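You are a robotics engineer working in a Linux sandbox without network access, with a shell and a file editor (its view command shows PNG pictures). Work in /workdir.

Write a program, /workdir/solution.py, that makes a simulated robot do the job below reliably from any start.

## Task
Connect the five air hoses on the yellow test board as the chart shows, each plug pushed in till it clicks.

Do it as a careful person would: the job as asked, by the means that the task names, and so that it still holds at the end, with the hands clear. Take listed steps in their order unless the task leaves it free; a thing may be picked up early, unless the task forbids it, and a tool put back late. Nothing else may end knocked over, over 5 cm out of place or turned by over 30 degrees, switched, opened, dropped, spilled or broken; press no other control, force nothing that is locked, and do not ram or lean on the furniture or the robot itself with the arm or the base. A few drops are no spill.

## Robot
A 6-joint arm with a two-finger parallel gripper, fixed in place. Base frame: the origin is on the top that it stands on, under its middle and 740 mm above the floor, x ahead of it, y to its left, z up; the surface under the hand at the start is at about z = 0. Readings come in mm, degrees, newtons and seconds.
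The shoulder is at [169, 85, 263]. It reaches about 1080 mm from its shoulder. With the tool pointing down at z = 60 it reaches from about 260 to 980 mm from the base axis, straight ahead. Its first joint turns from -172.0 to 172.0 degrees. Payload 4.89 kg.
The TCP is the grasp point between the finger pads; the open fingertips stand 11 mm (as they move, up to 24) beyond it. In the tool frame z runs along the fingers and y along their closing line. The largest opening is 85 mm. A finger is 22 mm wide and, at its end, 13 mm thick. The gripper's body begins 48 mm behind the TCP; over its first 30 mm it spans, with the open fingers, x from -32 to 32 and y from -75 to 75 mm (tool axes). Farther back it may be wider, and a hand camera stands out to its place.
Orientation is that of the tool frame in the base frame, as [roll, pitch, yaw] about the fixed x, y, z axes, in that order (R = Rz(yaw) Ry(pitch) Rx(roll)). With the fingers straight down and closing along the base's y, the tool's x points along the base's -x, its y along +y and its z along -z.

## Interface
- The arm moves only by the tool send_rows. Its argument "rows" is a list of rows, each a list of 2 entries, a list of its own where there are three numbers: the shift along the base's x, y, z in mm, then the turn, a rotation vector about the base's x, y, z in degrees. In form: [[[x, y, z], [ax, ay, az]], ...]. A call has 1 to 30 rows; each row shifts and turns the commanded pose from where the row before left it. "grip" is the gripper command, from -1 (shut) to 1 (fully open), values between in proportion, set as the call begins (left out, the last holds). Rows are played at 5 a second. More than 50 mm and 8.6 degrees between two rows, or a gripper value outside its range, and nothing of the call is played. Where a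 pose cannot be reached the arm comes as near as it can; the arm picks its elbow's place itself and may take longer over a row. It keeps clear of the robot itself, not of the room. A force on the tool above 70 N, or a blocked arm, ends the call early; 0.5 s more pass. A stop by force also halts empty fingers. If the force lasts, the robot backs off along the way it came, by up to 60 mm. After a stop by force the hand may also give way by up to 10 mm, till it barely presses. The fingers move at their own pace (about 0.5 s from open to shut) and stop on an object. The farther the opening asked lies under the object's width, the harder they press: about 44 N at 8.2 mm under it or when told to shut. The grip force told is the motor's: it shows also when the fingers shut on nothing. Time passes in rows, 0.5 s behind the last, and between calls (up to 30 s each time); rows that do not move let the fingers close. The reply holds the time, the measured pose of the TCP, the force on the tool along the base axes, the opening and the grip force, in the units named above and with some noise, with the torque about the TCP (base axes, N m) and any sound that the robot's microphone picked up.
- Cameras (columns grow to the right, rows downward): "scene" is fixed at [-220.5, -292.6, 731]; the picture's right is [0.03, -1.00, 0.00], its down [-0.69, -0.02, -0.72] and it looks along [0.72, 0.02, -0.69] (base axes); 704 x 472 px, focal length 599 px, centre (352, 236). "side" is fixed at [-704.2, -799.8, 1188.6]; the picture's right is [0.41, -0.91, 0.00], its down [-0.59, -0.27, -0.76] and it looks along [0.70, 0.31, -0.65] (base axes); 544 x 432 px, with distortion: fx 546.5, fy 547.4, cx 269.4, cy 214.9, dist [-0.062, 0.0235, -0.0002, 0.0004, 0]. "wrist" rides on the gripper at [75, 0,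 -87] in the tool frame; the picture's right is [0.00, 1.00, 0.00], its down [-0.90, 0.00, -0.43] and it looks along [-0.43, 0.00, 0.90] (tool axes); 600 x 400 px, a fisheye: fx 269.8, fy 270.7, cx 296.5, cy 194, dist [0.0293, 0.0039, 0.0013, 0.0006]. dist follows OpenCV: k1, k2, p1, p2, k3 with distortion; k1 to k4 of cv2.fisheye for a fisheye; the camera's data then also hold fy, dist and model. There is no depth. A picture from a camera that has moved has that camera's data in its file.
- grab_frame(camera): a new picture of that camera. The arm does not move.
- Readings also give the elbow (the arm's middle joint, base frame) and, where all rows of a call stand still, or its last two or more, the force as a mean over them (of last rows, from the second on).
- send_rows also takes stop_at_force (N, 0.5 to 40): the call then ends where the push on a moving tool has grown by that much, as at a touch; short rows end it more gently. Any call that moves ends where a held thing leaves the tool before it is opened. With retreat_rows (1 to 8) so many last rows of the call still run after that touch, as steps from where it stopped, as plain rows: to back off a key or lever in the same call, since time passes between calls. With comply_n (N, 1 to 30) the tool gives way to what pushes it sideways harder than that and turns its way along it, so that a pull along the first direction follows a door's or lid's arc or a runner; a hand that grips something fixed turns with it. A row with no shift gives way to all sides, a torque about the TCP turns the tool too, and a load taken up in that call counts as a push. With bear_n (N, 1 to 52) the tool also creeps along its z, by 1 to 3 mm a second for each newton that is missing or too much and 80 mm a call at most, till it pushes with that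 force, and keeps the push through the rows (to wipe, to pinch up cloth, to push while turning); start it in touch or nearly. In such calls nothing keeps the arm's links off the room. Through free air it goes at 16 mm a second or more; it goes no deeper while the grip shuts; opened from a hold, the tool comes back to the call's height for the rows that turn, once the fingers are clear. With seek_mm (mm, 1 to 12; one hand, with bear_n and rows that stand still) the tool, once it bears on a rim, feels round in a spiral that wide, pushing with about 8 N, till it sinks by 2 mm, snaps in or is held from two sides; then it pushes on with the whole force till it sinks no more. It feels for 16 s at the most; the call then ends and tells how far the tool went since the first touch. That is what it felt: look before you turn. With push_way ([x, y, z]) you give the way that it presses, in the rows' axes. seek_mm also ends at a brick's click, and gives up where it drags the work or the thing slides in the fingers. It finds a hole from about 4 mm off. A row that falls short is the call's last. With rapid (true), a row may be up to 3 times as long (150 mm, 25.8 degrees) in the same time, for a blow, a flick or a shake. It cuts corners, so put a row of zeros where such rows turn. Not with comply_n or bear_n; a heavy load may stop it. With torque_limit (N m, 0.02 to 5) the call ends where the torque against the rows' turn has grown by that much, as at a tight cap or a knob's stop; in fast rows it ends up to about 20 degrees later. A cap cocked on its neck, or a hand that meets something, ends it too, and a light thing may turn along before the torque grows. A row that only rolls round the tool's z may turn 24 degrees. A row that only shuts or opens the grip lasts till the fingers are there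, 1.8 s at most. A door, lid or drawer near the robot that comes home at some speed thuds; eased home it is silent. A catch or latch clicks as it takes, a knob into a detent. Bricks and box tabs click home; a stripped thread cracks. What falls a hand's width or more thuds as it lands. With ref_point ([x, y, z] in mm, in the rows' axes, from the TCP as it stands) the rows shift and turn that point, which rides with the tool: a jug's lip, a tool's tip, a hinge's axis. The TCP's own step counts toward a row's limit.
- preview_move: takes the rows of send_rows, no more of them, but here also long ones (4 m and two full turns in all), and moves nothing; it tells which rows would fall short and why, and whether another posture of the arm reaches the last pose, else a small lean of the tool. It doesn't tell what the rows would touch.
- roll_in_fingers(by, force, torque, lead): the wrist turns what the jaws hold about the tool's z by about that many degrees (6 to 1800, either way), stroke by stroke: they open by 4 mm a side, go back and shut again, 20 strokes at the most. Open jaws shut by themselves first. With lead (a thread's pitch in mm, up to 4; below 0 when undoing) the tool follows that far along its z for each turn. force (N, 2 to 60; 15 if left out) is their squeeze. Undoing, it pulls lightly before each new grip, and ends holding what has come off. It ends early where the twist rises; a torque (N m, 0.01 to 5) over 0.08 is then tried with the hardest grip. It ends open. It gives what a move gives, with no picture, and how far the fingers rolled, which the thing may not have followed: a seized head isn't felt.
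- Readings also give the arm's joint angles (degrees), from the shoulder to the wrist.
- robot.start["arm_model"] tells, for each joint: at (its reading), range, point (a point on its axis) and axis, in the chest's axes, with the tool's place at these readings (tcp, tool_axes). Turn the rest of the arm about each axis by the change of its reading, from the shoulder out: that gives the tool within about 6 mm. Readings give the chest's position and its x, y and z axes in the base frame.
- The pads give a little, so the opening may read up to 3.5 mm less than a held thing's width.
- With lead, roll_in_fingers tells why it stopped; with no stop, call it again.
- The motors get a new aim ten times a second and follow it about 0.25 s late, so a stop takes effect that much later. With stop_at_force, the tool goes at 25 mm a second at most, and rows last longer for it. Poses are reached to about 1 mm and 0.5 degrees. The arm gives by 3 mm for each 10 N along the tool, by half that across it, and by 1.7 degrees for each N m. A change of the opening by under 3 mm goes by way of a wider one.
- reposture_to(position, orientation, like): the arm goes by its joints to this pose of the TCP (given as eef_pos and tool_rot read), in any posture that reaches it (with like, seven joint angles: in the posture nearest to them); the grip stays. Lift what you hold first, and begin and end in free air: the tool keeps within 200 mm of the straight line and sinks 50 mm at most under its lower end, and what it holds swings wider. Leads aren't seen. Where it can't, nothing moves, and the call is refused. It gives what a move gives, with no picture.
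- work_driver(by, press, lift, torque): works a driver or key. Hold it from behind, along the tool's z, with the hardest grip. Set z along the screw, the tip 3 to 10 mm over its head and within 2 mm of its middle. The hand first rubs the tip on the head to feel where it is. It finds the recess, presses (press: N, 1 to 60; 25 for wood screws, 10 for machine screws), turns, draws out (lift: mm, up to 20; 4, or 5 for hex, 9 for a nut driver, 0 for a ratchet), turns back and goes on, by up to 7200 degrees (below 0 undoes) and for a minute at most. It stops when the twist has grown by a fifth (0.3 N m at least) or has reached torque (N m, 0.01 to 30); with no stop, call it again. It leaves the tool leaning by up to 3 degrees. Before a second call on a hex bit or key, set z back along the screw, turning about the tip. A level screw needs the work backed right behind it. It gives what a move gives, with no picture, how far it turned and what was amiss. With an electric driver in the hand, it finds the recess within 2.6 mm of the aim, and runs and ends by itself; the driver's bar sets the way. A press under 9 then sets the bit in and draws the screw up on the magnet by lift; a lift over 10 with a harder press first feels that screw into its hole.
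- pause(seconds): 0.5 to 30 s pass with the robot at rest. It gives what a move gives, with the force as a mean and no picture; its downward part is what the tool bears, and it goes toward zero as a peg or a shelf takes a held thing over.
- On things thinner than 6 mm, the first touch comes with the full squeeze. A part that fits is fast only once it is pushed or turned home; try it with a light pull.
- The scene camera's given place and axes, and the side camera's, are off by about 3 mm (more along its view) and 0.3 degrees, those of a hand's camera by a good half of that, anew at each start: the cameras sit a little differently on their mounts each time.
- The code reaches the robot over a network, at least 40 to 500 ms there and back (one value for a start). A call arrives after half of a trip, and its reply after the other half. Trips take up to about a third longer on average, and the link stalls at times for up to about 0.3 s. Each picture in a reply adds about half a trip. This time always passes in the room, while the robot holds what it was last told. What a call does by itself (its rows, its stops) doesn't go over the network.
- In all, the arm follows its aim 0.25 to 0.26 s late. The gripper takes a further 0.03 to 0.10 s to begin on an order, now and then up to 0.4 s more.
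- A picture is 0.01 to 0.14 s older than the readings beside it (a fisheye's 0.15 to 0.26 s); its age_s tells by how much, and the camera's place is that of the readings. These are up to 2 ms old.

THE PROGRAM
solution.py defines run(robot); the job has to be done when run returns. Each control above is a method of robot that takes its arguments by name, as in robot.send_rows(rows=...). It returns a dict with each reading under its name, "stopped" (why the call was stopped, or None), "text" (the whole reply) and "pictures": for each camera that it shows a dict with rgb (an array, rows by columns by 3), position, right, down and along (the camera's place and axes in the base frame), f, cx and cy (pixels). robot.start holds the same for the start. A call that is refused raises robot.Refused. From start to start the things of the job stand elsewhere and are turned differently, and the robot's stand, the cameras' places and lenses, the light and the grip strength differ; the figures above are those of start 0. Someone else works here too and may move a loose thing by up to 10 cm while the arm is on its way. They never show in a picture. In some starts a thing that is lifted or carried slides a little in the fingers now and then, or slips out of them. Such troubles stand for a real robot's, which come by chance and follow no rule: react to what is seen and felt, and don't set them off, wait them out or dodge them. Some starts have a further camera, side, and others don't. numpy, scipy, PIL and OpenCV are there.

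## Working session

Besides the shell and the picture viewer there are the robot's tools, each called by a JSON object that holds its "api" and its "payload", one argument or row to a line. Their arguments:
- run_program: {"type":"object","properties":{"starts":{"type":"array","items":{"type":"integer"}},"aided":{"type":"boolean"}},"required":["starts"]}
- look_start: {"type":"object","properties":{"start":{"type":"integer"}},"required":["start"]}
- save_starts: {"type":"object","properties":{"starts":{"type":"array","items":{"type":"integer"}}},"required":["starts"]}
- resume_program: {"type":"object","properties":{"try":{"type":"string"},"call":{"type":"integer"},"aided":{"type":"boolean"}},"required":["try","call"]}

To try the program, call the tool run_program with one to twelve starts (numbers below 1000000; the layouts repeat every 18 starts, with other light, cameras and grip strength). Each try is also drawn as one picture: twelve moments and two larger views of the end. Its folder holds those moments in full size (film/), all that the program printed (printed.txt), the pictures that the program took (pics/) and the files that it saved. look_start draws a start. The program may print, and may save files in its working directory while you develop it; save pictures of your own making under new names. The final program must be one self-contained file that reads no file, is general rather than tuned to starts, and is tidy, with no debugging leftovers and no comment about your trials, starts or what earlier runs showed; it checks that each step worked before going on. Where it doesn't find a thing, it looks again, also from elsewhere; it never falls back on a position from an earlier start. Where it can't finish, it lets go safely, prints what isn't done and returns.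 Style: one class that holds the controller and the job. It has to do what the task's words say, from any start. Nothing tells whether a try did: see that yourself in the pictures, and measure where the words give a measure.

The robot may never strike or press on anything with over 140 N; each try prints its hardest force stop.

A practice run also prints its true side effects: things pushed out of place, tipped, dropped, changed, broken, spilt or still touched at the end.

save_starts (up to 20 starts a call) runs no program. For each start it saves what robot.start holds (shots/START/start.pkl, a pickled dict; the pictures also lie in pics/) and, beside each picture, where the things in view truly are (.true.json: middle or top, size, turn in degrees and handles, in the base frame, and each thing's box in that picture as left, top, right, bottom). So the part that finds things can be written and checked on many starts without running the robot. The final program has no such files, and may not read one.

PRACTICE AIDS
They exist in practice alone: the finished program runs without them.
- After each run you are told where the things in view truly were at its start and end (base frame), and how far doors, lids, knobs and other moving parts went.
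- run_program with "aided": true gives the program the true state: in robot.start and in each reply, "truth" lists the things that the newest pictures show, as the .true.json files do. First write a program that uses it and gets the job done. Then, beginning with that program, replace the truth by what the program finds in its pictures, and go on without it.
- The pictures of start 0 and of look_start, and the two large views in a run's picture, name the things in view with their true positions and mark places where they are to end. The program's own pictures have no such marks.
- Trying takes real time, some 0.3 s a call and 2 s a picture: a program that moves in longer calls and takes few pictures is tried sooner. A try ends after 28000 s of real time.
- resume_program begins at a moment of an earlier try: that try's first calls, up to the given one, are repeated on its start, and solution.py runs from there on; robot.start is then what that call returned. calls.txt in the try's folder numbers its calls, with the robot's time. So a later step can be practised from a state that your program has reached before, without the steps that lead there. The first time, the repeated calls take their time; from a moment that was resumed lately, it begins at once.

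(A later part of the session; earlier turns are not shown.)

```bash
cd /workdir/dev; sed -n 1,430p p4_job.py
```

```text
    def survey(self, wide=False):
        """Views of the table in front of the board, and of the board; if wide, from places farther apart."""
        if wide:
            stations = [((-240, -150, 0), -55), ((-120, 30, 30), -70), ((130, 30, 30), -70), ((290, -140, 0), -55)]
        else:
            stations = [((-140, -130, 0), -55), ((10, -115, 0), 30), ((0, 10, 30), -70), ((150, -130, 0), -55)]
        sides = np.r_[np.roll((0, -60, 60), self.setbacks), -120, 120]
        views = []
        for target, back in stations[::1 if self.pose[0][0] < 0 else -1]:
            self.look_at(target, [(side, back, height) for side in sides for height in (340, 385)], (270, 250, 290))
            views.append(self.look())
        if self.table_edge is None:
            self.table_edge = find_table_edge(views)
        self.keep("wide" if wide else "survey", views=views)
        return views

    def close_views(self, place, azimuth):
        """Two views of a plug from close by, if possible from either side of the azimuth in which it points."""
        heights, alongs, sides = spread((175, 230, 290), (50, 0, -60, 110), (90, -90, 45, -45, 0, 150, -150))
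        offsets = np.outer(sides, heading(azimuth + 90)) + np.outer(alongs, heading(azimuth)) + np.outer(heights, UP)
        costs = (heights - 175) / 8 + np.abs(alongs - 40) / 25 + np.abs(np.abs(sides) - 90) / 30
        views = []
        for _ in range(2):
            self.look_at(place, offsets, azimuth + np.array([0, 20, -20, 45, -45, 90, -90]), costs)
            views.append(self.look())
            apart = np.degrees(np.arccos(np.clip(-unit(offsets) @ sight_line(views[0], place), -1, 1)))
            costs = costs + np.maximum(50 - apart, 0) ** 2 / 40
        return views

    # Taking a plug

    def grasp_choices(self, centre, azimuth, dip, sequel, slants=SLANTS):
        """Ways to take a plug by its body, the fingers slanting along it from behind, and what they cost.

        The sequel gives, for each slant, the stances from which the plug could then be pushed in.
        """
        slants, lifts, skews = spread(slants, (-2, 0, 1, 1.5, 2, 3, 4.5, 6), (0, 8, -8, 16, -16, 24, -24))
        axes = heading(azimuth + skews, dip)
        rotations = tool_axes(azimuth + skews, 90 - slants - dip)
        ends = centre + finger_lead(slants, lifts)[:, None] * axes + lifts[:, None] * heading(azimuth + skews, dip - 90)
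        positions = ends - FINGER_REACH * rotations[:, :, 2]
        costs, joints = self.pose_costs(positions, rotations, tips=0.2, body=6.0)
        costs += self.pose_costs(positions - BACK_OFF * rotations[:, :, 2], rotations)[0] / 2
        costs += ((slants - slants[0]) / 6) ** 2 + (lifts + 2) ** 2 / 6 + 3 * np.maximum(lifts - 3, 0) ** 2
        costs += (skews / 6) ** 2
        for slant, stances in sequel.items():
            winding = np.maximum(np.abs(stances.rolls - joints[slants == slant, 5:]) - stances.free_roll, 0)
            costs[slants == slant] += (stances.costs + winding).min(1)
        return costs, positions, rotations, axes

    def plan_grasp(self, plug, views, sequel, like=False):
        """The best way to take a plug that keeps the fingers off the other hoses."""
        azimuth, dip = plug.angles[:2]
        centre = plug.centre
        if centre[2] < (3 if plug.bare else 11.5) and abs(dip) < 9:
            centre, dip = np.r_[centre[:2], 2.5 if plug.bare else BODY_HALF[2]], 0.0
        costs, positions, rotations, axes = self.grasp_choices(centre, azimuth, dip, sequel,
                                                               PINCH_SLANTS if plug.bare else SLANTS)
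        costs += 55 * sum(np.linalg.norm(centre - place) < 12 for place in self.refused)
        if like:
            costs[np.abs(self.posture(positions, rotations)[0][:, 5] - self.reading["joint angles"][-1]) > 40] = np.inf
        fingers = positions[:, None] + finger_points(PICK_OPENING, 3.0) @ rotations.transpose(0, 2, 1)
        touches = {other: touched_volume(views, other, centre, fingers) for other in PLAN if other != plug.colour}

        def costs_without(moved):
            return costs + 3 * np.sqrt(sum(count for other, count in touches.items() if other not in moved))

        best = int(np.argmin(costs_without(())))
        return SimpleNamespace(plug=plug, centre=centre, axis=axes[best], pose=(positions[best], rotations[best]),
                               cost=costs_without(())[best], costs_without=costs_without, touches={other: int(n[best]) for other, n in touches.items() if n[best]})

    def take(self, colour, place, azimuth, sequel, limit=np.inf):
        """Look at the plug near this place from close by, once more on the way in, and grasp it if that is handy."""
        for _ in range(3):
            views = self.close_views(place, azimuth)
            plugs = [plug for plug in find_plugs(views, colour) or [fit_plug(views, colour, place)]
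                     if plug and plug.sound and np.linalg.norm(plug.centre - place) < 110]
            if not plugs:
                self.keep("lost", views=views, colour=colour, place=place)
                self.note("MISHAP0", "not seen", colour)
                azimuth += 30
                continue
            plug = min(plugs, key=lambda plug: np.linalg.norm(plug.centre - place))
            place, azimuth = plug.centre, plug.angles[0]
            for socket in self.seated_ends(colour):
                self.bows[colour] = hose_bow(socket, plug.centre, plug.axis)[:-3]
            with self.ignoring(colour):
                grasp = self.plan_grasp(plug, views, sequel)
            if not grasp.cost < limit:
                self.keep("dear", views=views, colour=colour, place=place)
                self.tell(plug)
                self.note("dear", grasp.cost, limit, grasp.touches)
                return False
            position, rotation = grasp.pose
            self.travel([(position - BACK_OFF * rotation[:, 2], rotation)])
            views.append(self.look())
            plug = fit_plug(views, colour, plug.centre, plug.angles)
            self.tell(plug)
            self.keep("take", plug=plug, views=views)
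            if plug and plug.sound and np.linalg.norm(plug.centre - place) < 4:
                with self.ignoring(colour):
                    grasp = self.plan_grasp(plug, views, sequel, like=True)
                self.note("grasp", grasp.cost, grasp.touches)
                if grasp.cost < np.inf:
                    self.close_on(colour, grasp.centre, grasp.axis, grasp.pose)
                    self.bows.pop(colour, None)
                    return True
        return False

    def pinch(self, grasp):
        """Take a hose by a bare stretch, as neither of its plugs can be had."""
        position, rotation = grasp.pose
        self.travel([(position - BACK_OFF * rotation[:, 2], rotation)])
        self.close_on(grasp.plug.colour, grasp.centre, grasp.axis, grasp.pose, bare=True)

    def close_on(self, colour, centre, axis, pose, bare=False):
        """Slide the open fingers over a plug's body or a bare hose, feeling for things in the way, and shut them."""
        position, rotation = pose
        self.move([(position - 20 * rotation[:, 2], rotation)], 15.0, settle=2)
        if self.follow([pose], 3.0, stop_at_force=5.0):
            self.note("touch", (self.pose[0] - position) @ rotation)
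            self.move([(self.pose[0] - 1.0 * rotation[:, 2], rotation)])
        if (position - self.pose[0]) @ rotation[:, 2] < 5:
            self.rest(4, grip=-1.0)
        least, most = (2.5, 9) if bare else (9, 17 if centre[2] < 9 else 20.5)
        if not least < self.reading["opening"] < most:
            self.note("closed", self.reading["opening"], (self.pose[0] - position) @ rotation)
            self.refused.append(centre)
            raise RuntimeError(f"the fingers did not get the {colour} plug")
        position, rotation = self.pose
        self.opening = self.reading["opening"]
        self.hold = SimpleNamespace(colour=colour, place=(centre - position) @ rotation * (1, 0, 1), far_end=None, least=least,
                                    slant=np.degrees(np.arctan2(axis @ rotation[:, 0], axis @ rotation[:, 2])))
        self.note("hold", self.reading["opening"], self.reading["grasp_force"], self.hold.place, self.hold.slant)

    def grip_seated(self, socket, rise=0.0):
        """Grasp the plug that stands in a socket, so far above its seat."""
        colour = self.seated[socket]
        trailing = azimuth_of(self.bows[colour][10] - SOCKETS[socket])
        with self.ignoring(colour, socket):
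            choices = [(cost + abs(slant - SLANTS[0]) / 3, slant, azimuth) for slant in SLANTS
                       for stances in [self.stances(usual_hold(slant), socket, trailing)]
                       for cost, azimuth in zip(stances.costs, stances.azimuths)]
        cost, slant, azimuth = min(choices)
        self.note("grip seated", socket, rise, cost, slant, azimuth)
        if cost == np.inf:
            raise RuntimeError(f"the plug in {socket} can't be reached")
        position, rotation = socket_pose(usual_hold(slant), socket, azimuth, TIP - SEATED - rise - 1)
        with self.ignoring(None, socket):
            self.travel([(position - BACK_OFF * rotation[:, 2], rotation)])
        try:
            self.close_on(colour, SOCKETS[socket] + (SEATED + rise) * UP, -UP, (position, rotation))
        finally:
            if self.reading["opening"] < 5:
                del self.seated[socket]
                self.pressed = [other for other in self.pressed if other != socket]

    def held_plug(self):
        """The middle and the axis of the held plug."""
        position, rotation = self.pose
        slant = np.radians(self.hold.slant)
        return position + rotation @ self.hold.place, rotation @ (np.sin(slant), 0, np.cos(slant))

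    def check_hold(self, least_score):
        """See whether the plug still sits in the fingers, and how far it has slid."""
        view = self.look()
        centre, axis = self.held_plug()
        shift, score = body_shift(view, self.hold.colour, centre, axis)
        self.keep("hold", views=[view], pose=self.pose, hold=self.hold)
        self.tell(SimpleNamespace(colour=self.hold.colour, centre=centre, axis=axis, angles=np.array([azimuth_of(self.pose[1][:, 0]), 90, 0]), errors=[self.reading["opening"]], grow=shift, stub=score))
        if self.reading["opening"] < self.hold.least or (abs(shift) > 9 if score > 0.45 else score < least_score):
            raise RuntimeError(f"the {self.hold.colour} plug sits badly in the fingers")
        if score > 0.45:
            self.hold.place = self.hold.place + (shift + 0.5) * axis @ self.pose[1]

    def release(self):
        """Open the fingers and draw them back."""
        self.hold = None
        self.set_opening(PICK_OPENING)
        position, rotation = self.pose
        self.move([(position - BACK_OFF * rotation[:, 2], rotation)], 12.0)

    # Carrying

    def steer(self, stages):
        """The cheapest smooth way for the held plug through one choice of each stage, or None.

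        A stage gives for each choice the plug's middle, the hand's azimuth, the plug's dip and a cost.
        """
        usual_step = np.array([10.0, 10.0, 12.0, 20.0, 20.0, 28.0])
        position, rotation = self.pose
        lifted = (position + 35 * UP, rotation)
        total, before, trail = np.zeros(1), self.posture(lifted[0][None], rotation[None])[0], []
        for centres, azimuths, dips, costs in stages:
            positions, rotations = held_pose(self.hold, centres, azimuths, dips)
            more, joints = self.pose_costs(positions, rotations, tips=2.0, opening=self.opening)
            effort = cdist(joints / usual_step, before / usual_step, "sqeuclidean")
            ways = np.where(effort < 9, total + effort, np.inf)
            trail.append((positions, rotations, ways.argmin(1)))
            total, before = ways.min(1) + costs + more, joints
            if total.min() == np.inf:
                self.note("steer fails at", len(trail), len(stages))
                return None
        way, choice = [], total.argmin()
        for positions, rotations, earlier in trail[::-1]:
            way.insert(0, (positions[choice], rotations[choice]))
            choice = earlier[choice]
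        self.note("steer", total.min(), [round(azimuth_of(r[:, 0]) % 360) for _, r in way], self.path_cost([lifted] + way, 5.0))
        return [lifted] + way if self.path_cost([lifted] + way, 5.0) < np.inf else None

    def carry(self, way):
        self.move(way[:1], 10.0, settle=0)
        self.move(way[1:], 18.0, 6.0, settle=2)

    def edge_risk(self, places):
        return np.maximum(self.table_edge + 100 - places[..., 1], 0) / 20

    def hanging_stages(self, spot, facing, heights_down):
        """Peel the held hose up from over its far end, carry it hanging, and lower that end toward a spot."""
        centre, axis = self.held_plug()
        first_dip = dip_of(axis)
        far_end = np.clip(self.hold.far_end, (-260, self.table_edge + 80, 0), (330, 40, 0))
        azimuths, heights, nods, dx, dy = spread(range(0, 360, 15), (345, 310), (0, -15, 15), (0, -70, 70), (0, 50, -40))
        strays = (345 - heights) / 35 + np.abs(nods) / 15 + np.hypot(dx, dy) / 50
        stages = []
        for rise, along in zip((0.25, 0.45, 0.65, 0.85) + (1.0,) * 8, (0.0,) * 4 + tuple(np.linspace(0, 1, 8))):
            under = far_end + along * (spot - far_end) + np.stack([dx, dy, 0 * dx], 1)
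            centres = centre + rise * (hanging_place(under, azimuths, heights) - centre)
            askew = (1 - rise) * (wrap(azimuths - azimuth_of(centre - far_end)) / 30) ** 2
            stages.append((centres, azimuths, first_dip + rise * (HANG_DIP + nods - first_dip),
                           strays + askew + self.edge_risk(centres) + self.edge_risk(under)))
        swings, nods = spread(range(-30, 31, 15), (0, -15, 15))
        for height in heights_down:
            stages.append((hanging_place(spot, facing + swings, height), facing + swings, HANG_DIP + nods,
                           (swings / 15) ** 2 + np.abs(nods) / 8))
        return stages

    def landing_stages(self, plan):
        """With the free end of the held hose on the table: stand the plug up, turn, and come over a socket."""
        start = hanging_place(landing_spot(plan.socket, plan.bearing), plan.facing, 245.0)
        goal = SOCKETS[plan.socket] + 70 * UP
        swings, nods, sides, rises = spread(range(-165, 166, 15), (0, -15, -30), (0, 50, -50, 100, -100), (0, -25, 35))
        azimuths = plan.bearing + 180 + swings
        stages = []
        for t in (0.2, 0.4, 0.6, 0.8, 1.0):
            strays = (1 - t) * np.outer(sides, heading(plan.facing + 90)) + np.outer(rises, UP) * (t < 1)
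            costs = ((1 - t) * (azimuths - plan.facing) / 25) ** 2 + crowding(azimuths, plan.bearing)
            costs += np.abs(nods) / 15 + np.linalg.norm(strays, axis=1) / 30
            dips = np.interp(t, (0, 0.4), (HANG_DIP, 90)) + nods
            stages.append((start + t * (goal - start) + strays, azimuths, dips, costs))
        stances = self.stances(self.hold, plan.socket, plan.bearing)
        stances.costs += ((stances.azimuths - plan.azimuth) / 15) ** 2
        return stages + [self.socket_stage(plan.socket, stances)]

    @staticmethod
    def socket_stage(socket, stances):
        return SOCKETS[socket] + (TIP + 18) * UP, stances.azimuths, 90.0, stances.costs

    def round_stages(self, anchor, goal, last_dip):
        """Swing the held plug round the front of its hose's seated end, to over a place."""
        centre, axis = self.held_plug()
        bearings = [wrap(azimuth_of(place - anchor) + 90) - 90 for place in (centre, goal)]
        radii = [np.linalg.norm((place - anchor)[:2]) for place in (centre, goal)]
        dips = dip_of(axis), last_dip
        swings, nods, bulges, heights = spread(range(-60, 171, 10), (0, -15, -30), (0, -40, 30), (0, 45, -20))
        swings *= np.sign(anchor[0] - max(centre, goal, key=lambda place: place[1])[0]) or 1
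        stages = []
        for t in np.linspace(0, 1, 10)[1:-1]:
            bearing = np.interp(t, (0, 1), bearings)
            radius = np.minimum(np.interp(t, (0, 1), radii) + bulges * np.sin(np.pi * t), 265)
            centres = anchor * (1, 1, 0) + np.outer(radius, heading(bearing)) + np.outer(125 + heights, UP)
            costs = (swings / 90) ** 2 + np.abs(nods) / 15 + np.abs(bulges) / 40 + np.abs(heights) / 30
            stages.append((centres, bearing + swings, np.interp(t, (0, 0.8), dips) + nods,
                           costs + crowding(bearing + swings, bearing + 180)))
        return stages

    def hangs_over_edge(self, colour):
        """Whether the scene camera shows a hose of this colour across the table's front edge."""
        picture = self.robot.grab_frame(camera="scene")["pictures"]["scene"]
        view = placed_view(make_view(picture), self.origin, self.axes, np.zeros(6))
        strip = level_grid((-450, 450), (self.table_edge + 12, self.table_edge + 25), HOSE_RADIUS, 2.0)
        thin = cv2.morphologyEx(sample(view, hue_map(view, HUES[colour]), strip), cv2.MORPH_TOPHAT, np.ones((1, 21)))
        return bool((thin.max(1) > 0.6).all())

    def clutter_cost(self, lane):
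        """How ill the held hose would lie in a lane: on other hoses and their plugs, above all those that come first."""
        cost = 0.0
        for colour, line in self.lines.items():
            gaps = cdist(lane[:, :2], line[:, :2])
            near = ramp(35 - gaps.min(1), 0, 25)
            cover = 5 * near.mean() + 3 * near.max() + np.maximum(50 - gaps[:, [0, -1]].min(0), 0).sum() / 7
            cost += cover * (1 + (colour in COMES_AFTER[self.hold.colour])) + 6 * near[-6:].mean()
        return cost

    def lay_down(self):
        """Lay the held hose along the board where it is least in the way of the other hoses."""
        lanes = []
        for x, y, facing in product(range(-140, 261, 50), np.arange(-95.0, self.table_edge + 115, -12.0),
                                    (180, 170, 190, 20)):
            lane = np.array([x, y, 4.0]) + np.linspace(-185, 185, 75)[:, None] * heading(facing)
            spot, end = lane[0] - TRAIL * heading(facing), lane[-1]
            if min(spot[1] - 60, end[1]) < self.table_edge + 60 or max(spot[1], end[1]) > -80 or end[0] > 300:
                continue
            poses = held_pose(self.hold, np.array([hanging_place(spot, facing, 300.0), end + 16 * UP]), facing,
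                              np.array([HANG_DIP, 0.0]))
            cost = self.pose_costs(*poses, tips=2.0)[0].sum() + self.edge_risk(end) - spot[1] / 40
            if cost < np.inf:
                lanes.append((cost + self.clutter_cost(lane), spot, facing))
        laid, least_y = 0, self.table_edge
        for cost, spot, facing in sorted(lanes, key=lambda lane: lane[0])[:60:3]:
            if spot[1] < least_y:
                continue
            self.note("lane", cost, spot, facing)
            swings = np.array([0.0, 10, -10, 20, -20])
            way = self.steer(self.hanging_stages(spot, facing, (305.0,)) + [
                (spot + reach * heading(facing) + height * UP, facing + swings, dip, np.abs(swings) / 10)
                for reach, height, dip in TRAILING_PATH])
            if way:
                self.hold.far_end = spot
                self.carry(way)
                laid += 1
                if laid == 3 or not self.hangs_over_edge(self.hold.colour):
                    break
                self.note("MISHAP0", "over the edge")
                least_y = min(spot[1] + 50, -110)
        if not laid:
            raise RuntimeError("no room to lay the hose down")
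        self.release()

    # Plugging in

    def stances(self, hold, socket, trailing=None):
        """The sides from which the hand may push a plug into a socket, with their costs and wrist rolls."""
        azimuths = np.arange(130.0, 411.0, 5.0)
        positions, rotations = socket_pose(hold, socket, azimuths, TIP - SEATED)
        costs, joints = self.pose_costs(positions, rotations, tips=-5.0, body=4.0, opening=2 * BODY_HALF[1])
        costs += self.pose_costs(positions + 40 * UP, rotations, tips=3.0)[0] / 2
        costs += self.pose_costs(positions - BACK_OFF * rotations[:, :, 2], rotations, tips=3.0)[0] / 2
        costs += np.abs(azimuths - 270) / 40 + (0 if trailing is None else crowding(azimuths, trailing))
        return SimpleNamespace(azimuths=azimuths, costs=costs, rolls=joints[:, 5], free_roll=120.0)

    def first_sequel(self, colour):
        """For each slant, the handiest stance at either socket of a loose hose, which may turn freely on the way."""
        return {slant: SimpleNamespace(rolls=0.0, free_roll=360.0, costs=min(
            self.stances(usual_hold(slant), socket).costs.min() for socket in PLAN[colour])) for slant in SLANTS}

    def second_sequel(self, first, second):
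        trailing = azimuth_of(SOCKETS[first] - SOCKETS[second])
        return {slant: self.stances(usual_hold(slant), second, trailing) for slant in SLANTS}

    def waiting_costs(self, first, second):
        """For bearings round a hose's first socket: the cost of taking its other plug from there to the second."""
        sequel = self.second_sequel(first, second)
        costs = [self.grasp_choices(landing_spot(first, bearing) + 18 * UP, bearing, 42.0, sequel)[0].min()
                 for bearing in BEARINGS]
        return np.minimum(costs, 120)

    def spot_cost(self, colour, spot, views):
        """How ill a free plug rests in a spot: among other hoses, near the table's edge or near the board."""
        around = level_grid((-36, 37), (-36, 37), 4, 3) + spot
        exposed = 1 + 6 * ramp(self.table_edge + 75 - around[..., 1], 0, 40)
        clutter = sum((presence(views, other, around) * exposed).mean() for other in PLAN if other != colour)
        return 20 * clutter + self.edge_risk(spot) + max(self.table_edge + 50 - spot[1], 0, (spot[1] + 140) / 6)

    def resting_costs(self, colour, views):
        """For bearings round a hose's seated end: the cost of leaving its free plug there."""
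        first, second = self.sockets_of(colour)
        with self.ignoring(colour):
            waiting = gaussian_filter1d(self.waiting_costs(first, second), 1.2)
        return waiting + [self.spot_cost(colour, spot, views) for spot in landing_spot(first, BEARINGS)]

    def plan_landings(self, views):
        """Sockets for the held plug, with bearings on which the other plug can await its turn; the best first."""
        colour = self.hold.colour
        plans = []
        for first, second in (PLAN[colour], PLAN[colour][::-1]):
            waiting = self.waiting_costs(first, second)
            after_sweep = minimum_filter1d(gaussian_filter1d(waiting, 1.2), 11) + 35
            waiting = gaussian_filter1d(np.minimum(waiting, after_sweep), 1.3)
            waiting += [self.spot_cost(colour, spot, views) for spot in landing_spot(first, BEARINGS)]
            for bearing in np.arange(195.0, 346.0, 10.0):
                spot = landing_spot(first, bearing)
                if not self.table_edge + 50 < spot[1] < -95:
                    continue
                stances = self.stances(self.hold, first, bearing)
                swings = np.arange(-60.0, 61.0, 15.0)
                facings = bearing + 180 + swings
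                hanging = held_pose(self.hold, hanging_place(spot, facings, 280.0), facings, HANG_DIP)
                hangs, joints = self.pose_costs(*hanging)
                turns = wrap(stances.azimuths - bearing - 180)
                costs = (hangs + (swings / 15) ** 2)[:, None] + stances.costs + turning_cost(turns)
                costs += np.maximum(np.abs(stances.rolls - joints[:, 5:]) - stances.free_roll, 0)
                rests = drifted(first, bearing, turns)
                costs += np.interp(rests, BEARINGS, waiting).mean(1)
                swing, stance = np.unravel_index(costs.argmin(), costs.shape)
                rest = rests[stance].mean()
                cost = costs.min() + self.spot_cost(colour, spot, views)
                cost += 40 * sum(socket == first and abs(old - bearing) < 25 for socket, old in self.botched)
                plans.append(SimpleNamespace(cost=cost, socket=first, bearing=bearing, facing=facings[swing], rest=rest,
                                             azimuth=stances.azimuths[stance]))
        return sorted(plans, key=lambda plan: plan.cost)

    def depth_in(self, socket):
        return SOCKETS[socket][2] + TIP - self.held_plug()[0][2]

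    def feel_tip(self, socket, azimuth):
        """Touch the socket's outside with the plug's tip: how much farther toward the hand it is than thought."""
        position, rotation = socket_pose(self.hold, socket, azimuth, 4.0)
        for side in (1, -1):
            out = side * heading(azimuth)
            start = position + 20 * out
            if self.pose_costs([start], [rotation], tips=1.0, body=4.0, opening=self.opening)[0][0] < np.inf:
                self.move([(start + 14 * UP, rotation), (start, rotation)], 5.0, settle=3)
                touched = self.follow([(position - 3 * out, rotation)], 0.6, stop_at_force=2.0)
                gap = (self.pose[0] - position) @ out
                self.move([(self.pose[0] + 2 * out + rise * UP, rotation) for rise in (0, 14)], 5.0, settle=0)
                self.note("feel", side, bool(touched), side * (TOUCH_GAP - gap))
                return np.clip(side * (TOUCH_GAP - gap), -11, 11)
        return 0.0

    def aim_tip(self, socket, azimuth, extra_lean):
        """Correct the hold by touch; most of the tip's offset comes from the plug's turning in the fingers.

        Tells whether the tip was about where it was thought to be.
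        """
        offset = self.feel_tip(socket, azimuth)
        lean = 0.6 * np.degrees(offset / TIP_LEVER) + extra_lean
        for part in (1.0, 0.6, 0.3, 0.0):
            hold = corrected_hold(self.hold, offset, part * lean)
```

```bash
cd /workdir/dev; sed -n 430,850p p4_job.py; cat t_main.py t_exp.py build.sh o28.py viz.py
```

```text
            hold = corrected_hold(self.hold, offset, part * lean)
            position, rotation = socket_pose(hold, socket, azimuth, TIP - SEATED)
            if self.pose_costs([position], [rotation], tips=-6.0, body=3.0, opening=self.opening)[0][0] < np.inf:
                break
        self.note("lean", lean, part, hold.slant)
        self.hold = hold
        return abs(offset) < 7

    def rock_in(self, socket, azimuth):
        """Bear on a plug that has stuck half-way in, and rock it round its tip as far as there is room."""
        position, rotation = self.pose
        pivot = SOCKETS[socket] - 4 * UP
        sizes, phases = np.minimum(np.arange(1, 15) / 4, 1)[:, None], np.radians(45.0 * np.arange(14))[:, None]
        tilts = sizes * (5 * np.cos(phases) * heading(azimuth + 90) + 3 * np.sin(phases) * heading(azimuth))
        turns = Rotation.from_rotvec(tilts, degrees=True).as_matrix()
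        room = self.pose_costs(pivot + turns @ (position - pivot), turns @ rotation, tips=-6.0, body=4.0,
                               opening=self.opening)[0] < np.inf
        steps = np.diff(np.pad(tilts * room[:, None], ((1, 2), (0, 0))), axis=0) @ self.axes.T
        self.send([[[0, 0, 0], step.tolist()] for step in steps], bear_n=18, comply_n=2, push_way=[0, 0, -1],
                  ref_point=(self.axes @ (pivot - position)).tolist())
        self.note("MISHAP0", "rock", socket, int(room.sum()), self.depth_in(socket), self.heard.split(), str(self.reading["stopped"])[:50])

    def press_home(self, socket):
        """Push the held plug on down till the force rises."""
        position, rotation = self.pose
        stopped = self.follow([(position - (21 - self.depth_in(socket)) * UP, rotation)], 1.0, stop_at_force=15.0)
        self.note("press", bool(stopped), self.depth_in(socket), self.reading["force"], self.heard.split())

    def push_in(self, socket):
        """Push the held plug into the socket under it till it clicks, and let go of it."""
        azimuth = azimuth_of(self.pose[1][:, 0])
        for extra_lean in (0, -5, 10, -5):
            self.check_hold(0.2 if extra_lean else -1.0)
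            if not self.aim_tip(socket, azimuth, extra_lean) and not self.aim_tip(socket, azimuth, 0):
                raise RuntimeError(f"the {self.hold.colour} plug has turned in the fingers")
            self.move([socket_pose(self.hold, socket, azimuth, depth) for depth in (-10.0, -5.0)], 5.0, 3.0, settle=2)
            self.listen()
            stopped = self.follow([socket_pose(self.hold, socket, azimuth, 7.0)], 1.5, stop_at_force=4.0)
            self.note("push", bool(stopped), self.depth_in(socket), (self.held_plug()[0] - SOCKETS[socket])[:2], self.reading["force"], self.heard.split())
            if stopped and self.depth_in(socket) < 6.5:
                self.rest(5, bear_n=16, seek_mm=3, push_way=[0, 0, -1])
                self.note("seek", self.reading["stopped"][17:50], self.depth_in(socket), (self.held_plug()[0] - SOCKETS[socket])[:2], self.heard.split())
            for _ in range(2):
                if "snap" not in self.heard and self.depth_in(socket) > 3:
                    self.rock_in(socket, azimuth)
            if self.depth_in(socket) > 3:
                self.press_home(socket)
            if "snap" in self.heard:
                self.seated[socket] = self.hold.colour
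                return self.release()
            self.note("MISHAP0", "no click", socket)
            self.move([(self.pose[0] + 22 * UP, self.pose[1])], 5.0)
            self.move([socket_pose(self.hold, socket, azimuth, -18.0)], 5.0, settle=2)
        raise RuntimeError(f"the plug did not click into {socket}")

    def listen(self):
        """Begin to listen afresh; a plug that was heard to pop out calls for a check of all."""
        self.doubt |= "pop" in self.heard
        if set(self.heard.split()) - {"snap"}: self.note("MISHAP0", "heard", self.heard.split())
        self.heard = ""

    # The job

    def seated_ends(self, colour):
        return [socket for socket in PLAN[colour] if socket in self.seated]

    def sockets_of(self, colour):
        """The two sockets of a hose, one that has its plug coming first."""
        return sorted(PLAN[colour], key=lambda socket: socket not in self.seated)

    def plug_first(self, views):
        """Carry the held hose to one of its sockets, set the free end down in front, and push the held plug in."""
        colour = self.hold.colour
        for plan in [plan for plan in self.plan_landings(views) if plan.cost < 220][:8]:
            spot = landing_spot(plan.socket, plan.bearing)
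            self.note("landing", plan.cost, plan.socket, plan.bearing, plan.rest - plan.bearing)
            way = self.steer(self.hanging_stages(spot, plan.facing, (300.0, 245.0)) + self.landing_stages(plan))
            if way:
                self.hold.far_end = spot
                self.carry(way)
                self.film()
                self.expect_free_end(colour, plan.socket, plan.rest)
                self.planned[colour] = (plan.socket, plan.bearing)
                return self.push_in(plan.socket)
        self.note("MISHAP0", "regrasp", [round(p.cost) for p in self.plan_landings(views)[:3]])
        self.shifted.append(colour)
        self.lay_down()

    def expect_free_end(self, colour, socket, bearing):
        self.landings[colour] = bearing
        self.bows[colour] = hose_bow(socket, landing_spot(socket, bearing) + 18 * UP, heading(bearing, 42))[:-3]

    def urgency(self, colour):
        """A hose that ends at the limit of the arm's reach should come early, while there is most room."""
        far_socket = self.origin + self.axes @ SOCKETS[PLAN[colour][1]]
        return max(np.linalg.norm((far_socket - self.arm.pivot)[:2]) - 770, 0) / 4

    def choose_move(self, grasps, crossings):
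        """Think through the order of the loose hoses. Gives the first grasp, and whether that hose only goes aside."""
        edge = self.table_edge
        slipping = {colour for colour, line in self.lines.items() if (line[:, 1] < edge - 10).sum() > 6}
        across = {colour for colour, line in self.lines.items() if (line[:, 1] > BOARD_PARTS[0, 0, 1] + 22).sum() > 11}
        harms = [[(c.upper, drag_harm(self.lines[c.upper], c.place, grasp.plug.far_end, edge)) for c in crossings
                  if c.lower == grasp.plug.colour] for grasp in grasps]

        def after_grasp(colour, aside, moved, waiting):
            moved |= {colour}
            if aside:
                return 25 + 25 * self.shifted.count(colour) + 60 * bool(slipping - moved) + rest(moved, waiting)
            if waiting & set(COMES_AFTER[colour]):
                return np.inf
            return 60 * bool((slipping | across) - moved) - self.urgency(colour) + 0.85 * rest(moved, waiting - {colour})

        def moves(moved, waiting):
            for grasp, harm in zip(grasps, harms):
                if grasp.plug.colour not in moved:
                    cost = grasp.costs_without(moved).min() + sum(part for upper, part in harm if upper not in moved)
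                    for aside in (True,) if grasp.plug.bare else (False, True):
                        yield cost + 30 * grasp.plug.bare + after_grasp(grasp.plug.colour, aside, moved, waiting), grasp, aside

        @cache
        def rest(moved, waiting):
            blind = [(8 if colour in moved else 150) + after_grasp(colour, False, moved, waiting) for colour in waiting]
            return min(blind + [move[0] for move in moves(moved, waiting)], default=0.0)

        awaited = frozenset(colour for colour in PLAN if not self.seated_ends(colour) and self.unseen[colour] < 6)
        cost, grasp, aside = min(moves(frozenset(), awaited), key=lambda move: move[0], default=(np.inf, None, False))
        self.note("moves", slipping or "", across or "", *[f"{g.plug.colour[0]}{'~' * g.plug.bare}{g.centre[0]:.0f}{'a' * a}={c:.0f}" for c, g, a in sorted(moves(frozenset(), awaited), key=lambda move: move[0])[:6]], *[f"{c.upper[0]}>{c.lower[0]}" for c in crossings])
        if cost == np.inf:
            raise RuntimeError("no hose can be taken")
        return grasp, aside

    def find_loose_hoses(self):
        """Look for the loose hoses, also from elsewhere if one doesn't show. Gives their plugs and the views."""
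        loose = [colour for colour in PLAN if not self.seated_ends(colour)]
        views = self.survey()
        hoses = {colour: find_hose(views, colour, self.table_edge) for colour in loose}
        missing = [colour for colour in loose if not hoses[colour][0]]
        if missing:
            self.note("MISHAP0", "missing", missing)
            views += self.attempt(lambda: self.survey(wide=True)) or []
            hoses.update({colour: find_hose(views, colour, self.table_edge) for colour in missing})
        self.lines = {colour: line for colour, (plugs, line) in hoses.items() if plugs}
        for colour in loose:
            self.unseen[colour] = 0 if colour in self.lines else self.unseen[colour] + 1
        return [plug for plugs, _ in hoses.values() for plug in plugs], views

    def begin_hose(self):
        """Connect one end of the next hose, or first move a hose that is in the way of that."""
        plugs, views = self.find_loose_hoses()
        grasps = [self.plan_grasp(plug, views, {}) for plug in plugs]
        for colour, line in self.lines.items():
            if all(grasp.cost > 40 for grasp in grasps if grasp.plug.colour == colour):
                grasps += [self.plan_grasp(stretch, views, {}) for stretch in bare_stretches(colour, line)]
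        self.note("grasps", *[f"{g.plug.colour}{g.centre.round().astype(int).tolist()}={g.cost:.0f}{''.join(c[0] for c in g.touches)}" for g in grasps if not g.plug.bare])
        grasp, aside = self.choose_move(grasps, find_crossings(views, self.lines))
        plug, colour = grasp.plug, grasp.plug.colour
        self.note("CHOSE", colour, "aside" if aside else "", "bare" if plug.bare else "")
        del self.lines[colour]
        if plug.bare:
            self.pinch(grasp)
        elif not self.take(colour, plug.centre, plug.angles[0], {} if aside else self.first_sequel(colour)):
            self.refused.append(plug.centre)
            raise RuntimeError(f"the {colour} plug could not be made out or reached")
        self.hold.far_end = plug.far_end
        if aside:
            self.shifted.append(colour)
            self.lay_down()
        else:
            self.plug_first(views)

    def find_free_end(self, colour, socket):
        """Where the free plug of a hose with one end in this socket rests, or None; and the views that were taken."""
        bearing = self.landings[colour]
        spot = landing_spot(socket, bearing)
        self.look_at(spot, [back * heading(bearing) + height * UP for height in (320, 370) for back in (0, -60, -120)],
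                     bearing + np.array([0, 20, -20, 45, -45, 90, -90]))
        view = self.look()
        self.keep("landed", views=[view], colour=colour)
        mouths = np.array(list(SOCKETS.values())) - view.position
        places = [view.position + ray * (view.position[2] - 18) / -ray[2] for ray in body_rays(view, colour)
                  if np.linalg.norm(np.cross(mouths, ray), axis=1).min() > 14]
        places = [place for place in places if 200 < np.linalg.norm((place - SOCKETS[socket])[:2]) < 330
                  and np.linalg.norm(place - spot) < 330 and self.table_edge - 20 < place[1] < 100]
        if len(places) == 1:
            self.note("landed", places[0] - spot, bearing_of(socket, places[0]), np.linalg.norm((places[0] - SOCKETS[socket])[:2]))
            return places[0], [view]
        self.note("MISHAP0", "free end not at once", len(places))
        views = self.survey() + [view]
        places = [plug.centre for plug in find_plugs(views, colour)] + places
        return min(places, key=lambda place: np.linalg.norm(place - spot), default=None), views

    def sweep(self, colour, place, costs):
        """Push the bow of a hose round its seated end with shut fingers, till its free plug rests in a better spot."""
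        socket = self.sockets_of(colour)[0]
        foot, start = SOCKETS[socket] * (1, 1, 0), bearing_of(socket, place)
        reach = np.linalg.norm((place - foot)[:2])
        insets, leads, azimuths, tilts = spread((1, 3, 5), (48, 34), range(0, 360, 20), (0, 20, -20))
        rotations = tool_axes(azimuths, tilts)
        touches = self.bows[colour][-insets.astype(int)]
        radii, heights = np.linalg.norm((touches - foot)[:, :2], axis=1), np.maximum(touches[:, 2] - 32, 22)
        for goal in BEARINGS[np.argsort(costs + np.abs(BEARINGS - start) / 5)[:10]]:
            side, track = np.sign(goal - start), foot + reach * heading(np.linspace(start, goal, 9))
            if abs(goal - start) < 12 or track[:, 1].min() < min(self.table_edge + 45, place[1] - 1):
                continue
            first = bearing_of(socket, touches) - side * np.degrees(leads / radii)
            last = goal + side * (4 * self.tries[colour] - 6)
            arc = [first + part * (last - first) for part in (0, 0, 0.25, 0.5, 0.75, 1, 0.8, 0.8)]
            path = [foot + radii[:, None] * heading(bearings) + np.outer(heights + lift, UP)
                    - FINGER_REACH * rotations[:, :, 2] for bearings, lift in zip(arc, (90, 0, 0, 0, 0, 0, 0, 90))]
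            with self.ignoring(colour):
                total, joints = zip(*[self.pose_costs(positions, rotations, tips=5.0) for positions in path])
            total = np.max(total, 0) + 2.5 * insets - leads / 3 + np.abs(tilts) / 10 + crowding(azimuths, start + 180)
            total[np.ptp(np.array(joints)[:, :, 5], axis=0) > 90] = np.inf
            total += self.pose_costs(path[0], rotations)[0] / 4
            best = total.argmin()
            if total[best] < 60:
                self.note("MISHAP0", "sweep", colour, start, goal, total[best], insets[best], leads[best], azimuths[best], tilts[best])
                way = [(positions[best], rotations[best]) for positions in path]
                self.travel([(way[0][0] + 10 * UP, way[0][1])])
                self.set_opening(2.0)
                self.move(way[1:], 10.0)
                self.set_opening(PICK_OPENING)
                return self.expect_free_end(colour, socket, goal)
        self.tries[colour] += 2
        raise RuntimeError(f"the {colour} hose can't be swept to a better spot")

    def replug(self, colour):
        """Pull the one seated plug of a hose out again, and begin that hose anew."""
        socket = self.sockets_of(colour)[0]
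        self.note("MISHAP0", "replug", colour)
        self.botched.append(self.planned[colour])
        self.tries[colour] = 0
        self.grip_seated(socket)
        self.hold.far_end = landing_spot(socket, self.landings[colour])
        del self.seated[socket], self.bows[colour]
        self.listen()
        self.move([(self.pose[0] + 25 * UP, self.pose[1])], 3.0)
        self.heard = ""
        self.plug_first([])

    def finish_hose(self, colour):
        """Connect the free end of a hose; if it can't be had where it rests, move it or begin the hose anew."""
        first, second = self.sockets_of(colour)
        self.expect_free_end(colour, first, self.landings[colour])
        self.tries[colour] += 1
        place, views = self.find_free_end(colour, first)
        if place is None or self.tries[colour] > 7:
            return self.replug(colour)
        bearing = bearing_of(first, place)
        self.expect_free_end(colour, first, bearing)
        costs = self.resting_costs(colour, views)
        with self.ignoring(colour):
            sequel = self.second_sequel(first, second)
        limit = costs.min() + 15 + 12 * self.tries[colour] if self.tries[colour] < 5 else np.inf
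        if not self.take(colour, place, bearing, sequel, limit):
            return self.sweep(colour, place, costs)
        stances = self.stances(self.hold, second, azimuth_of(SOCKETS[first] - SOCKETS[second]))
        way = self.steer(self.round_stages(SOCKETS[first], SOCKETS[second], 90.0) + [self.socket_stage(second, stances)])
        if not way:
            raise RuntimeError(f"no clear way to {second}")
        self.carry(way)
        self.push_in(second)
        self.bows[colour] = hose_bow(first, SOCKETS[second] + SEATED * UP, -UP)
        self.film()

    def inspect(self):
        """Look at the seated plugs; press again on those that stand high or don't show. Tells whether all were home."""
        slopes, distances, azimuths = spread((13, 21, 30), (195, 235), (270, 250, 290, 232, 308))
        views = []
        for target in ((-260, 59, 85), (-125, 35, 80), (-20, 0, 80), (60, 0, 80), (222, 59, 85)):
            self.look_at(target, heading(azimuths, -slopes) * distances[:, None], (270, 250, 290, 232, 308),
                         slopes + distances / 10 + np.abs(azimuths - 270) / 10)
            views.append(self.look())
        self.keep("inspect", views=views)
        suspects = {}
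        for socket, colour in self.seated.items():
            collar = SOCKETS[socket] + COLLAR * UP
            sights = [collar_rise(view, colour, SOCKETS[socket]) for view in views
                      if sample(view, view.free, collar) > 0.9 and np.linalg.norm(view.position - collar) < 290]
            rises = [rise for rise, score in sights if score > 0.5]
            self.note("inspect", socket, np.round(sights, 1))
            if not rises and self.pressed.count(socket) < 1 + self.doubt:
                suspects[socket] = 0.0
            elif rises and np.median(rises) > 1.3 + self.pressed.count(socket):
                suspects[socket] = np.median(rises)
        for socket, rise in suspects.items():
            self.note("MISHAP0", "press again", socket, rise)
            self.pressed.append(socket)
            self.grip_seated(socket, rise)
            self.press_home(socket)
            self.release()
        self.doubt = False
        return not suspects

    def put_down(self):
        """Put the held plug back on the table."""
        colour = self.hold.colour
        if not self.seated_ends(colour):
            return self.lay_down()
        socket = self.sockets_of(colour)[0]
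        costs = self.resting_costs(colour, []) + np.abs(BEARINGS - self.landings[colour]) / 10
        swings = np.arange(-60.0, 61.0, 10.0)
        for bearing in BEARINGS[np.argsort(costs)[:12:2]]:
            spot = landing_spot(socket, bearing)
            way = self.steer(self.round_stages(SOCKETS[socket], spot, 42.0) + [
                (spot + height * UP, bearing + swings, 42.0, np.abs(swings) / 10) for height in (90, 55, 24)])
            if way:
                self.note("put down", bearing)
                self.carry(way)
                return self.expect_free_end(colour, socket, bearing)
        raise RuntimeError("no clear way back to the table")

    def let_go(self):
        """Open the fingers, and draw them back if they are down among things."""
        self.hold = None
        self.set_opening(PICK_OPENING)
        position, rotation = self.pose
        if position[2] < 100:
            self.move([(position - BACK_OFF * rotation[:, 2], rotation)], 12.0)

    def recover(self):
        """After a setback: put down what is still held, and let go."""
        self.setbacks += 1
        self.bows = {colour: bow for colour, bow in self.bows.items() if self.seated_ends(colour)}
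        self.rest(2)
        if self.hold and self.reading["opening"] > self.hold.least:
            centre = self.held_plug()[0]
            if centre[2] > 30 and all(np.linalg.norm(centre - SOCKETS[socket]) > 22 for socket in self.seated):
                self.attempt(self.put_down)
        self.attempt(self.let_go)

    def step(self):
        """Do the next piece of the job; tells whether all is done."""
        ends = {colour: len(self.seated_ends(colour)) for colour in PLAN}
        self.listen()
        if not self.calibrated:
            self.locate_board()
        if self.doubt or len(self.seated) == len(SOCKETS):
            return self.inspect() and len(self.seated) == len(SOCKETS)
        if 1 in ends.values():
            self.finish_hose(min(ends, key=lambda colour: ends[colour] != 1))
        else:
            self.begin_hose()
        return False

    def attempt(self, action):
        """Gives what an action gives, or None if it met with trouble."""
        try:
            return action()
        except (RuntimeError, ValueError, LookupError, self.robot.Refused) as trouble:
            print(f"Setback: {trouble}")
            self.note("MISHAP" if isinstance(trouble, RuntimeError) else "MISHAP0", repr(trouble)[:120])
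            if not isinstance(trouble, RuntimeError): import traceback; traceback.print_exc()
            self.film()
            return None

    def withdraw(self):
        """Take the hand up, clear of the board and the hoses."""
        self.look_at((0, -100, 0), [(x, -70, z) for z in (385, 430) for x in (0, 100, -100)], (270, 250, 290))

    def work(self):
        done = False
        for _ in range(MOST_STEPS):
            done = self.attempt(self.step)
            if done or self.setbacks == MOST_SETBACKS:
                break
            if done is None:
                self.recover()
        if self.hold:
            self.recover()
        if self.calibrated:
            self.attempt(self.withdraw)
        for colour, sockets in PLAN.items():
            for socket in sockets:
                if socket not in self.seated:
                    print(f"Not done: the {colour} hose is not plugged into {socket}.")
        if not done and len(self.seated) == len(SOCKETS):
            print("Not done: the last check that all plugs are home.")
        self.note("SEATED", len(self.seated), done, "setbacks", self.setbacks)

    # DEV
    def film(self):
        self.robot.grab_frame(camera="scene")

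    def keep(self, tag, **things):
        import pickle, gzip
        if "views" in things:
            things["views"] = [SimpleNamespace(**{**vars(v), "colours": {}, "rgb": v.raw, "raw": None, "free": v.free > 0.5}) for v in things["views"]]
        state = {k: v for k, v in vars(self).items() if k not in ("robot", "log")}
        state["reading"] = {k: v for k, v in self.reading.items() if k != "pictures"}
        pickle.dump((things, state), gzip.open(f"k{self.reading['time_s']:04.0f}_{tag}.pkl", "wb", 1))

    def tell(self, plug):
        if plug is None:
            return self.note("plug None")
        off = None
        if self.truth:
            T = [(np.array(t["centre"]) - self.origin) @ self.axes for t in self.truth if t["name"] == plug.colour + " hose plug"]
            H = [(np.array(c) - self.origin) @ self.axes for t in self.truth if t["name"] == plug.colour + " air hose" for c in t["corners"]]
            if T:
                q = min(T, key=lambda q: np.linalg.norm(q - plug.centre))
                A = plug_axes(*plug.angles[:2], 0)
                off = (q - plug.centre) @ A - (2.5, 0, 0)
                if H:
                    d = unit(q - min(H, key=lambda h: np.linalg.norm(h - q))) @ A
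                    off = np.r_[off, np.degrees(d[1:])]
        self.note(" plug", plug.centre.round(1), plug.angles.round(), np.array(plug.errors), plug.grow, plug.stub, "true off", None if off is None else off.round(1))

    def note(self, *things):
        line = f"[{self.reading['time_s']:.0f}] " + " ".join(str(np.round(np.asarray(t, float), 2).tolist() if isinstance(t, (np.ndarray, float, np.floating)) else t) for t in things)
        open("log.txt", "a").write(line + "\n")
        if things[0] in ("MISHAP", "MISHAP0", "SEATED"):
            print(line)


def run(robot):
    HoseJob(robot).work()


class Exp(HoseJob):
    forced = 0

    def plan_grasp(self, plug, views, sequel, like=False):
        g = HoseJob.plan_grasp(self, plug, views, sequel, like)
        if self.forced < 1 and self.lines:
            c = max(self.lines, key=lambda c: self.lines[c][:, 1].max())
            if plug.colour == c and not plug.bare and c in self.lines and getattr(self, "choosing", False):
                f = g.costs_without
                g.cost, g.costs_without = np.inf, lambda m: f(m) + np.inf
        return g

    def find_loose_hoses(self):
        r = HoseJob.find_loose_hoses(self)
        self.choosing = True
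        return r

    def choose_move(self, grasps, crossings):
        self.choosing = False
        bare = [g for g in grasps if g.plug.bare and g.cost < np.inf]
        if self.forced < 1 and bare:
            self.forced += 1
            g = min(bare, key=lambda g: g.cost)
            self.note("MISHAP0", "forced pinch", g.plug.colour, g.centre, np.array(g.plug.angles), g.cost, [round(b.cost) for b in bare])
            return g, True
        return HoseJob.choose_move(self, grasps, crossings)

    def close_on(self, *a, **k):
        try:
            HoseJob.close_on(self, *a, **k)
        finally:
            if k.get("bare"):
                self.look(); self.film()


def run(robot):
    Exp(robot).work()
cd /workdir/dev; cat p1_head.py p2_vision.py p3_ctrl.py p4_job.py ${1:-t_main.py} > ../solution.py; python3 -m pyflakes ../solution.py 2>/dev/null; python3 -c "import ast;ast.parse(open('../solution.py').read())"
from viz import *
import json,os
def pic(f):
    d=json.load(open(f.replace('.png','.json'))); d['rgb']=cv2.imread(f)[...,::-1]; return d
rows=[]
for run,ids in (('021_start17',('049','055')),('021_start17',('084','089'))):
    T,s=load(sorted(glob.glob(f'../runs/{run}/k*survey.pkl'))[0])
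    r=[]
    for i in ids:
        p=pic(f'../runs/{run}/pics/{i}_scene.png')
        v=placed_view(make_view(p),s['origin'],s['axes'],np.zeros(6))
        strip=level_grid((-450,450),(s['table_edge']+12,s['table_edge']+25),HOSE_RADIUS,2.0)
        h=sample(v,hue_map(v,HUES['blue']),strip)
        thin=cv2.morphologyEx(h,cv2.MORPH_TOPHAT,np.ones((1,21)))
        print(i,s['table_edge'],thin.max(1),strip[0,thin.argmax(1),0])
        im=bgr(v).copy()
        for q in project(v,strip[[0,-1]][:,::10]).reshape(-1,2): cv2.circle(im,tuple(q.astype(int)),1,(0,0,255),-1)
        r.append(im)
    rows.append(r)
sheet(rows)
import sys; sys.path.insert(0,'/workdir')
from solution import *
def crop(view,p,size=26,out=300,colour=None):
    """zoomed picture, colour map, with model outline"""
    scale=np.linalg.norm(p.centre-view.position)/view.focal[0]
    c=project(view,p.centre); r=size/scale
    g=np.stack(np.meshgrid(np.linspace(-r,r,out),np.linspace(-r,r,out)),-1)+c
    gf=g.astype(np.float32)
    im=np.clip(cv2.remap(view.rgb,gf,None,cv2.INTER_CUBIC)[...,::-1]*255,0,255).astype(np.uint8)
    m=cv2.remap(colour_map(view,p.colour),gf,None,cv2.INTER_NEAREST)
    mm=cv2.cvtColor((m*200).astype(np.uint8),cv2.COLOR_GRAY2BGR)
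    b,s,me=plug_gaps(view,pixel_rays(view,g.reshape(-1,2)),np.r_[p.centre,p.angles])
    for a,col in ((b,(255,0,255)),(s,(255,255,0))):
        cs=cv2.findContours((a.reshape(out,out)<0).astype(np.uint8),cv2.RETR_LIST,cv2.CHAIN_APPROX_NONE)[0]
        cv2.drawContours(im,cs,-1,col,1); cv2.drawContours(mm,cs,-1,col,1)
    return im,mm
def sheet(rows,f='/tmp/a.png'):
    w=max(sum(i.shape[1] for i in r) for r in rows)
    R=[np.hstack(r) for r in rows]
    cv2.imwrite(f,np.vstack([cv2.copyMakeBorder(r,0,0,0,w-r.shape[1],0) for r in R]))
import pickle,gzip,glob
def load(f):
    things,state=pickle.load(gzip.open(f))
    for v in things.get('views',[]):
        v.rgb=balanced(v.rgb/255,state['balance']); v.free=v.free.astype(np.float32)
    return SimpleNamespace(**things),state
def bgr(v): return np.clip(v.rgb[...,::-1]*255,0,255).astype(np.uint8)
def job(state,n):
    st=pickle.load(open(f'/workdir/shots/{n%18}/start.pkl','rb'))
    j=HoseJob(SimpleNamespace(start=st)); vars(j).update(state); return j
np.set_printoptions(precision=2,suppress=True,linewidth=200)
```

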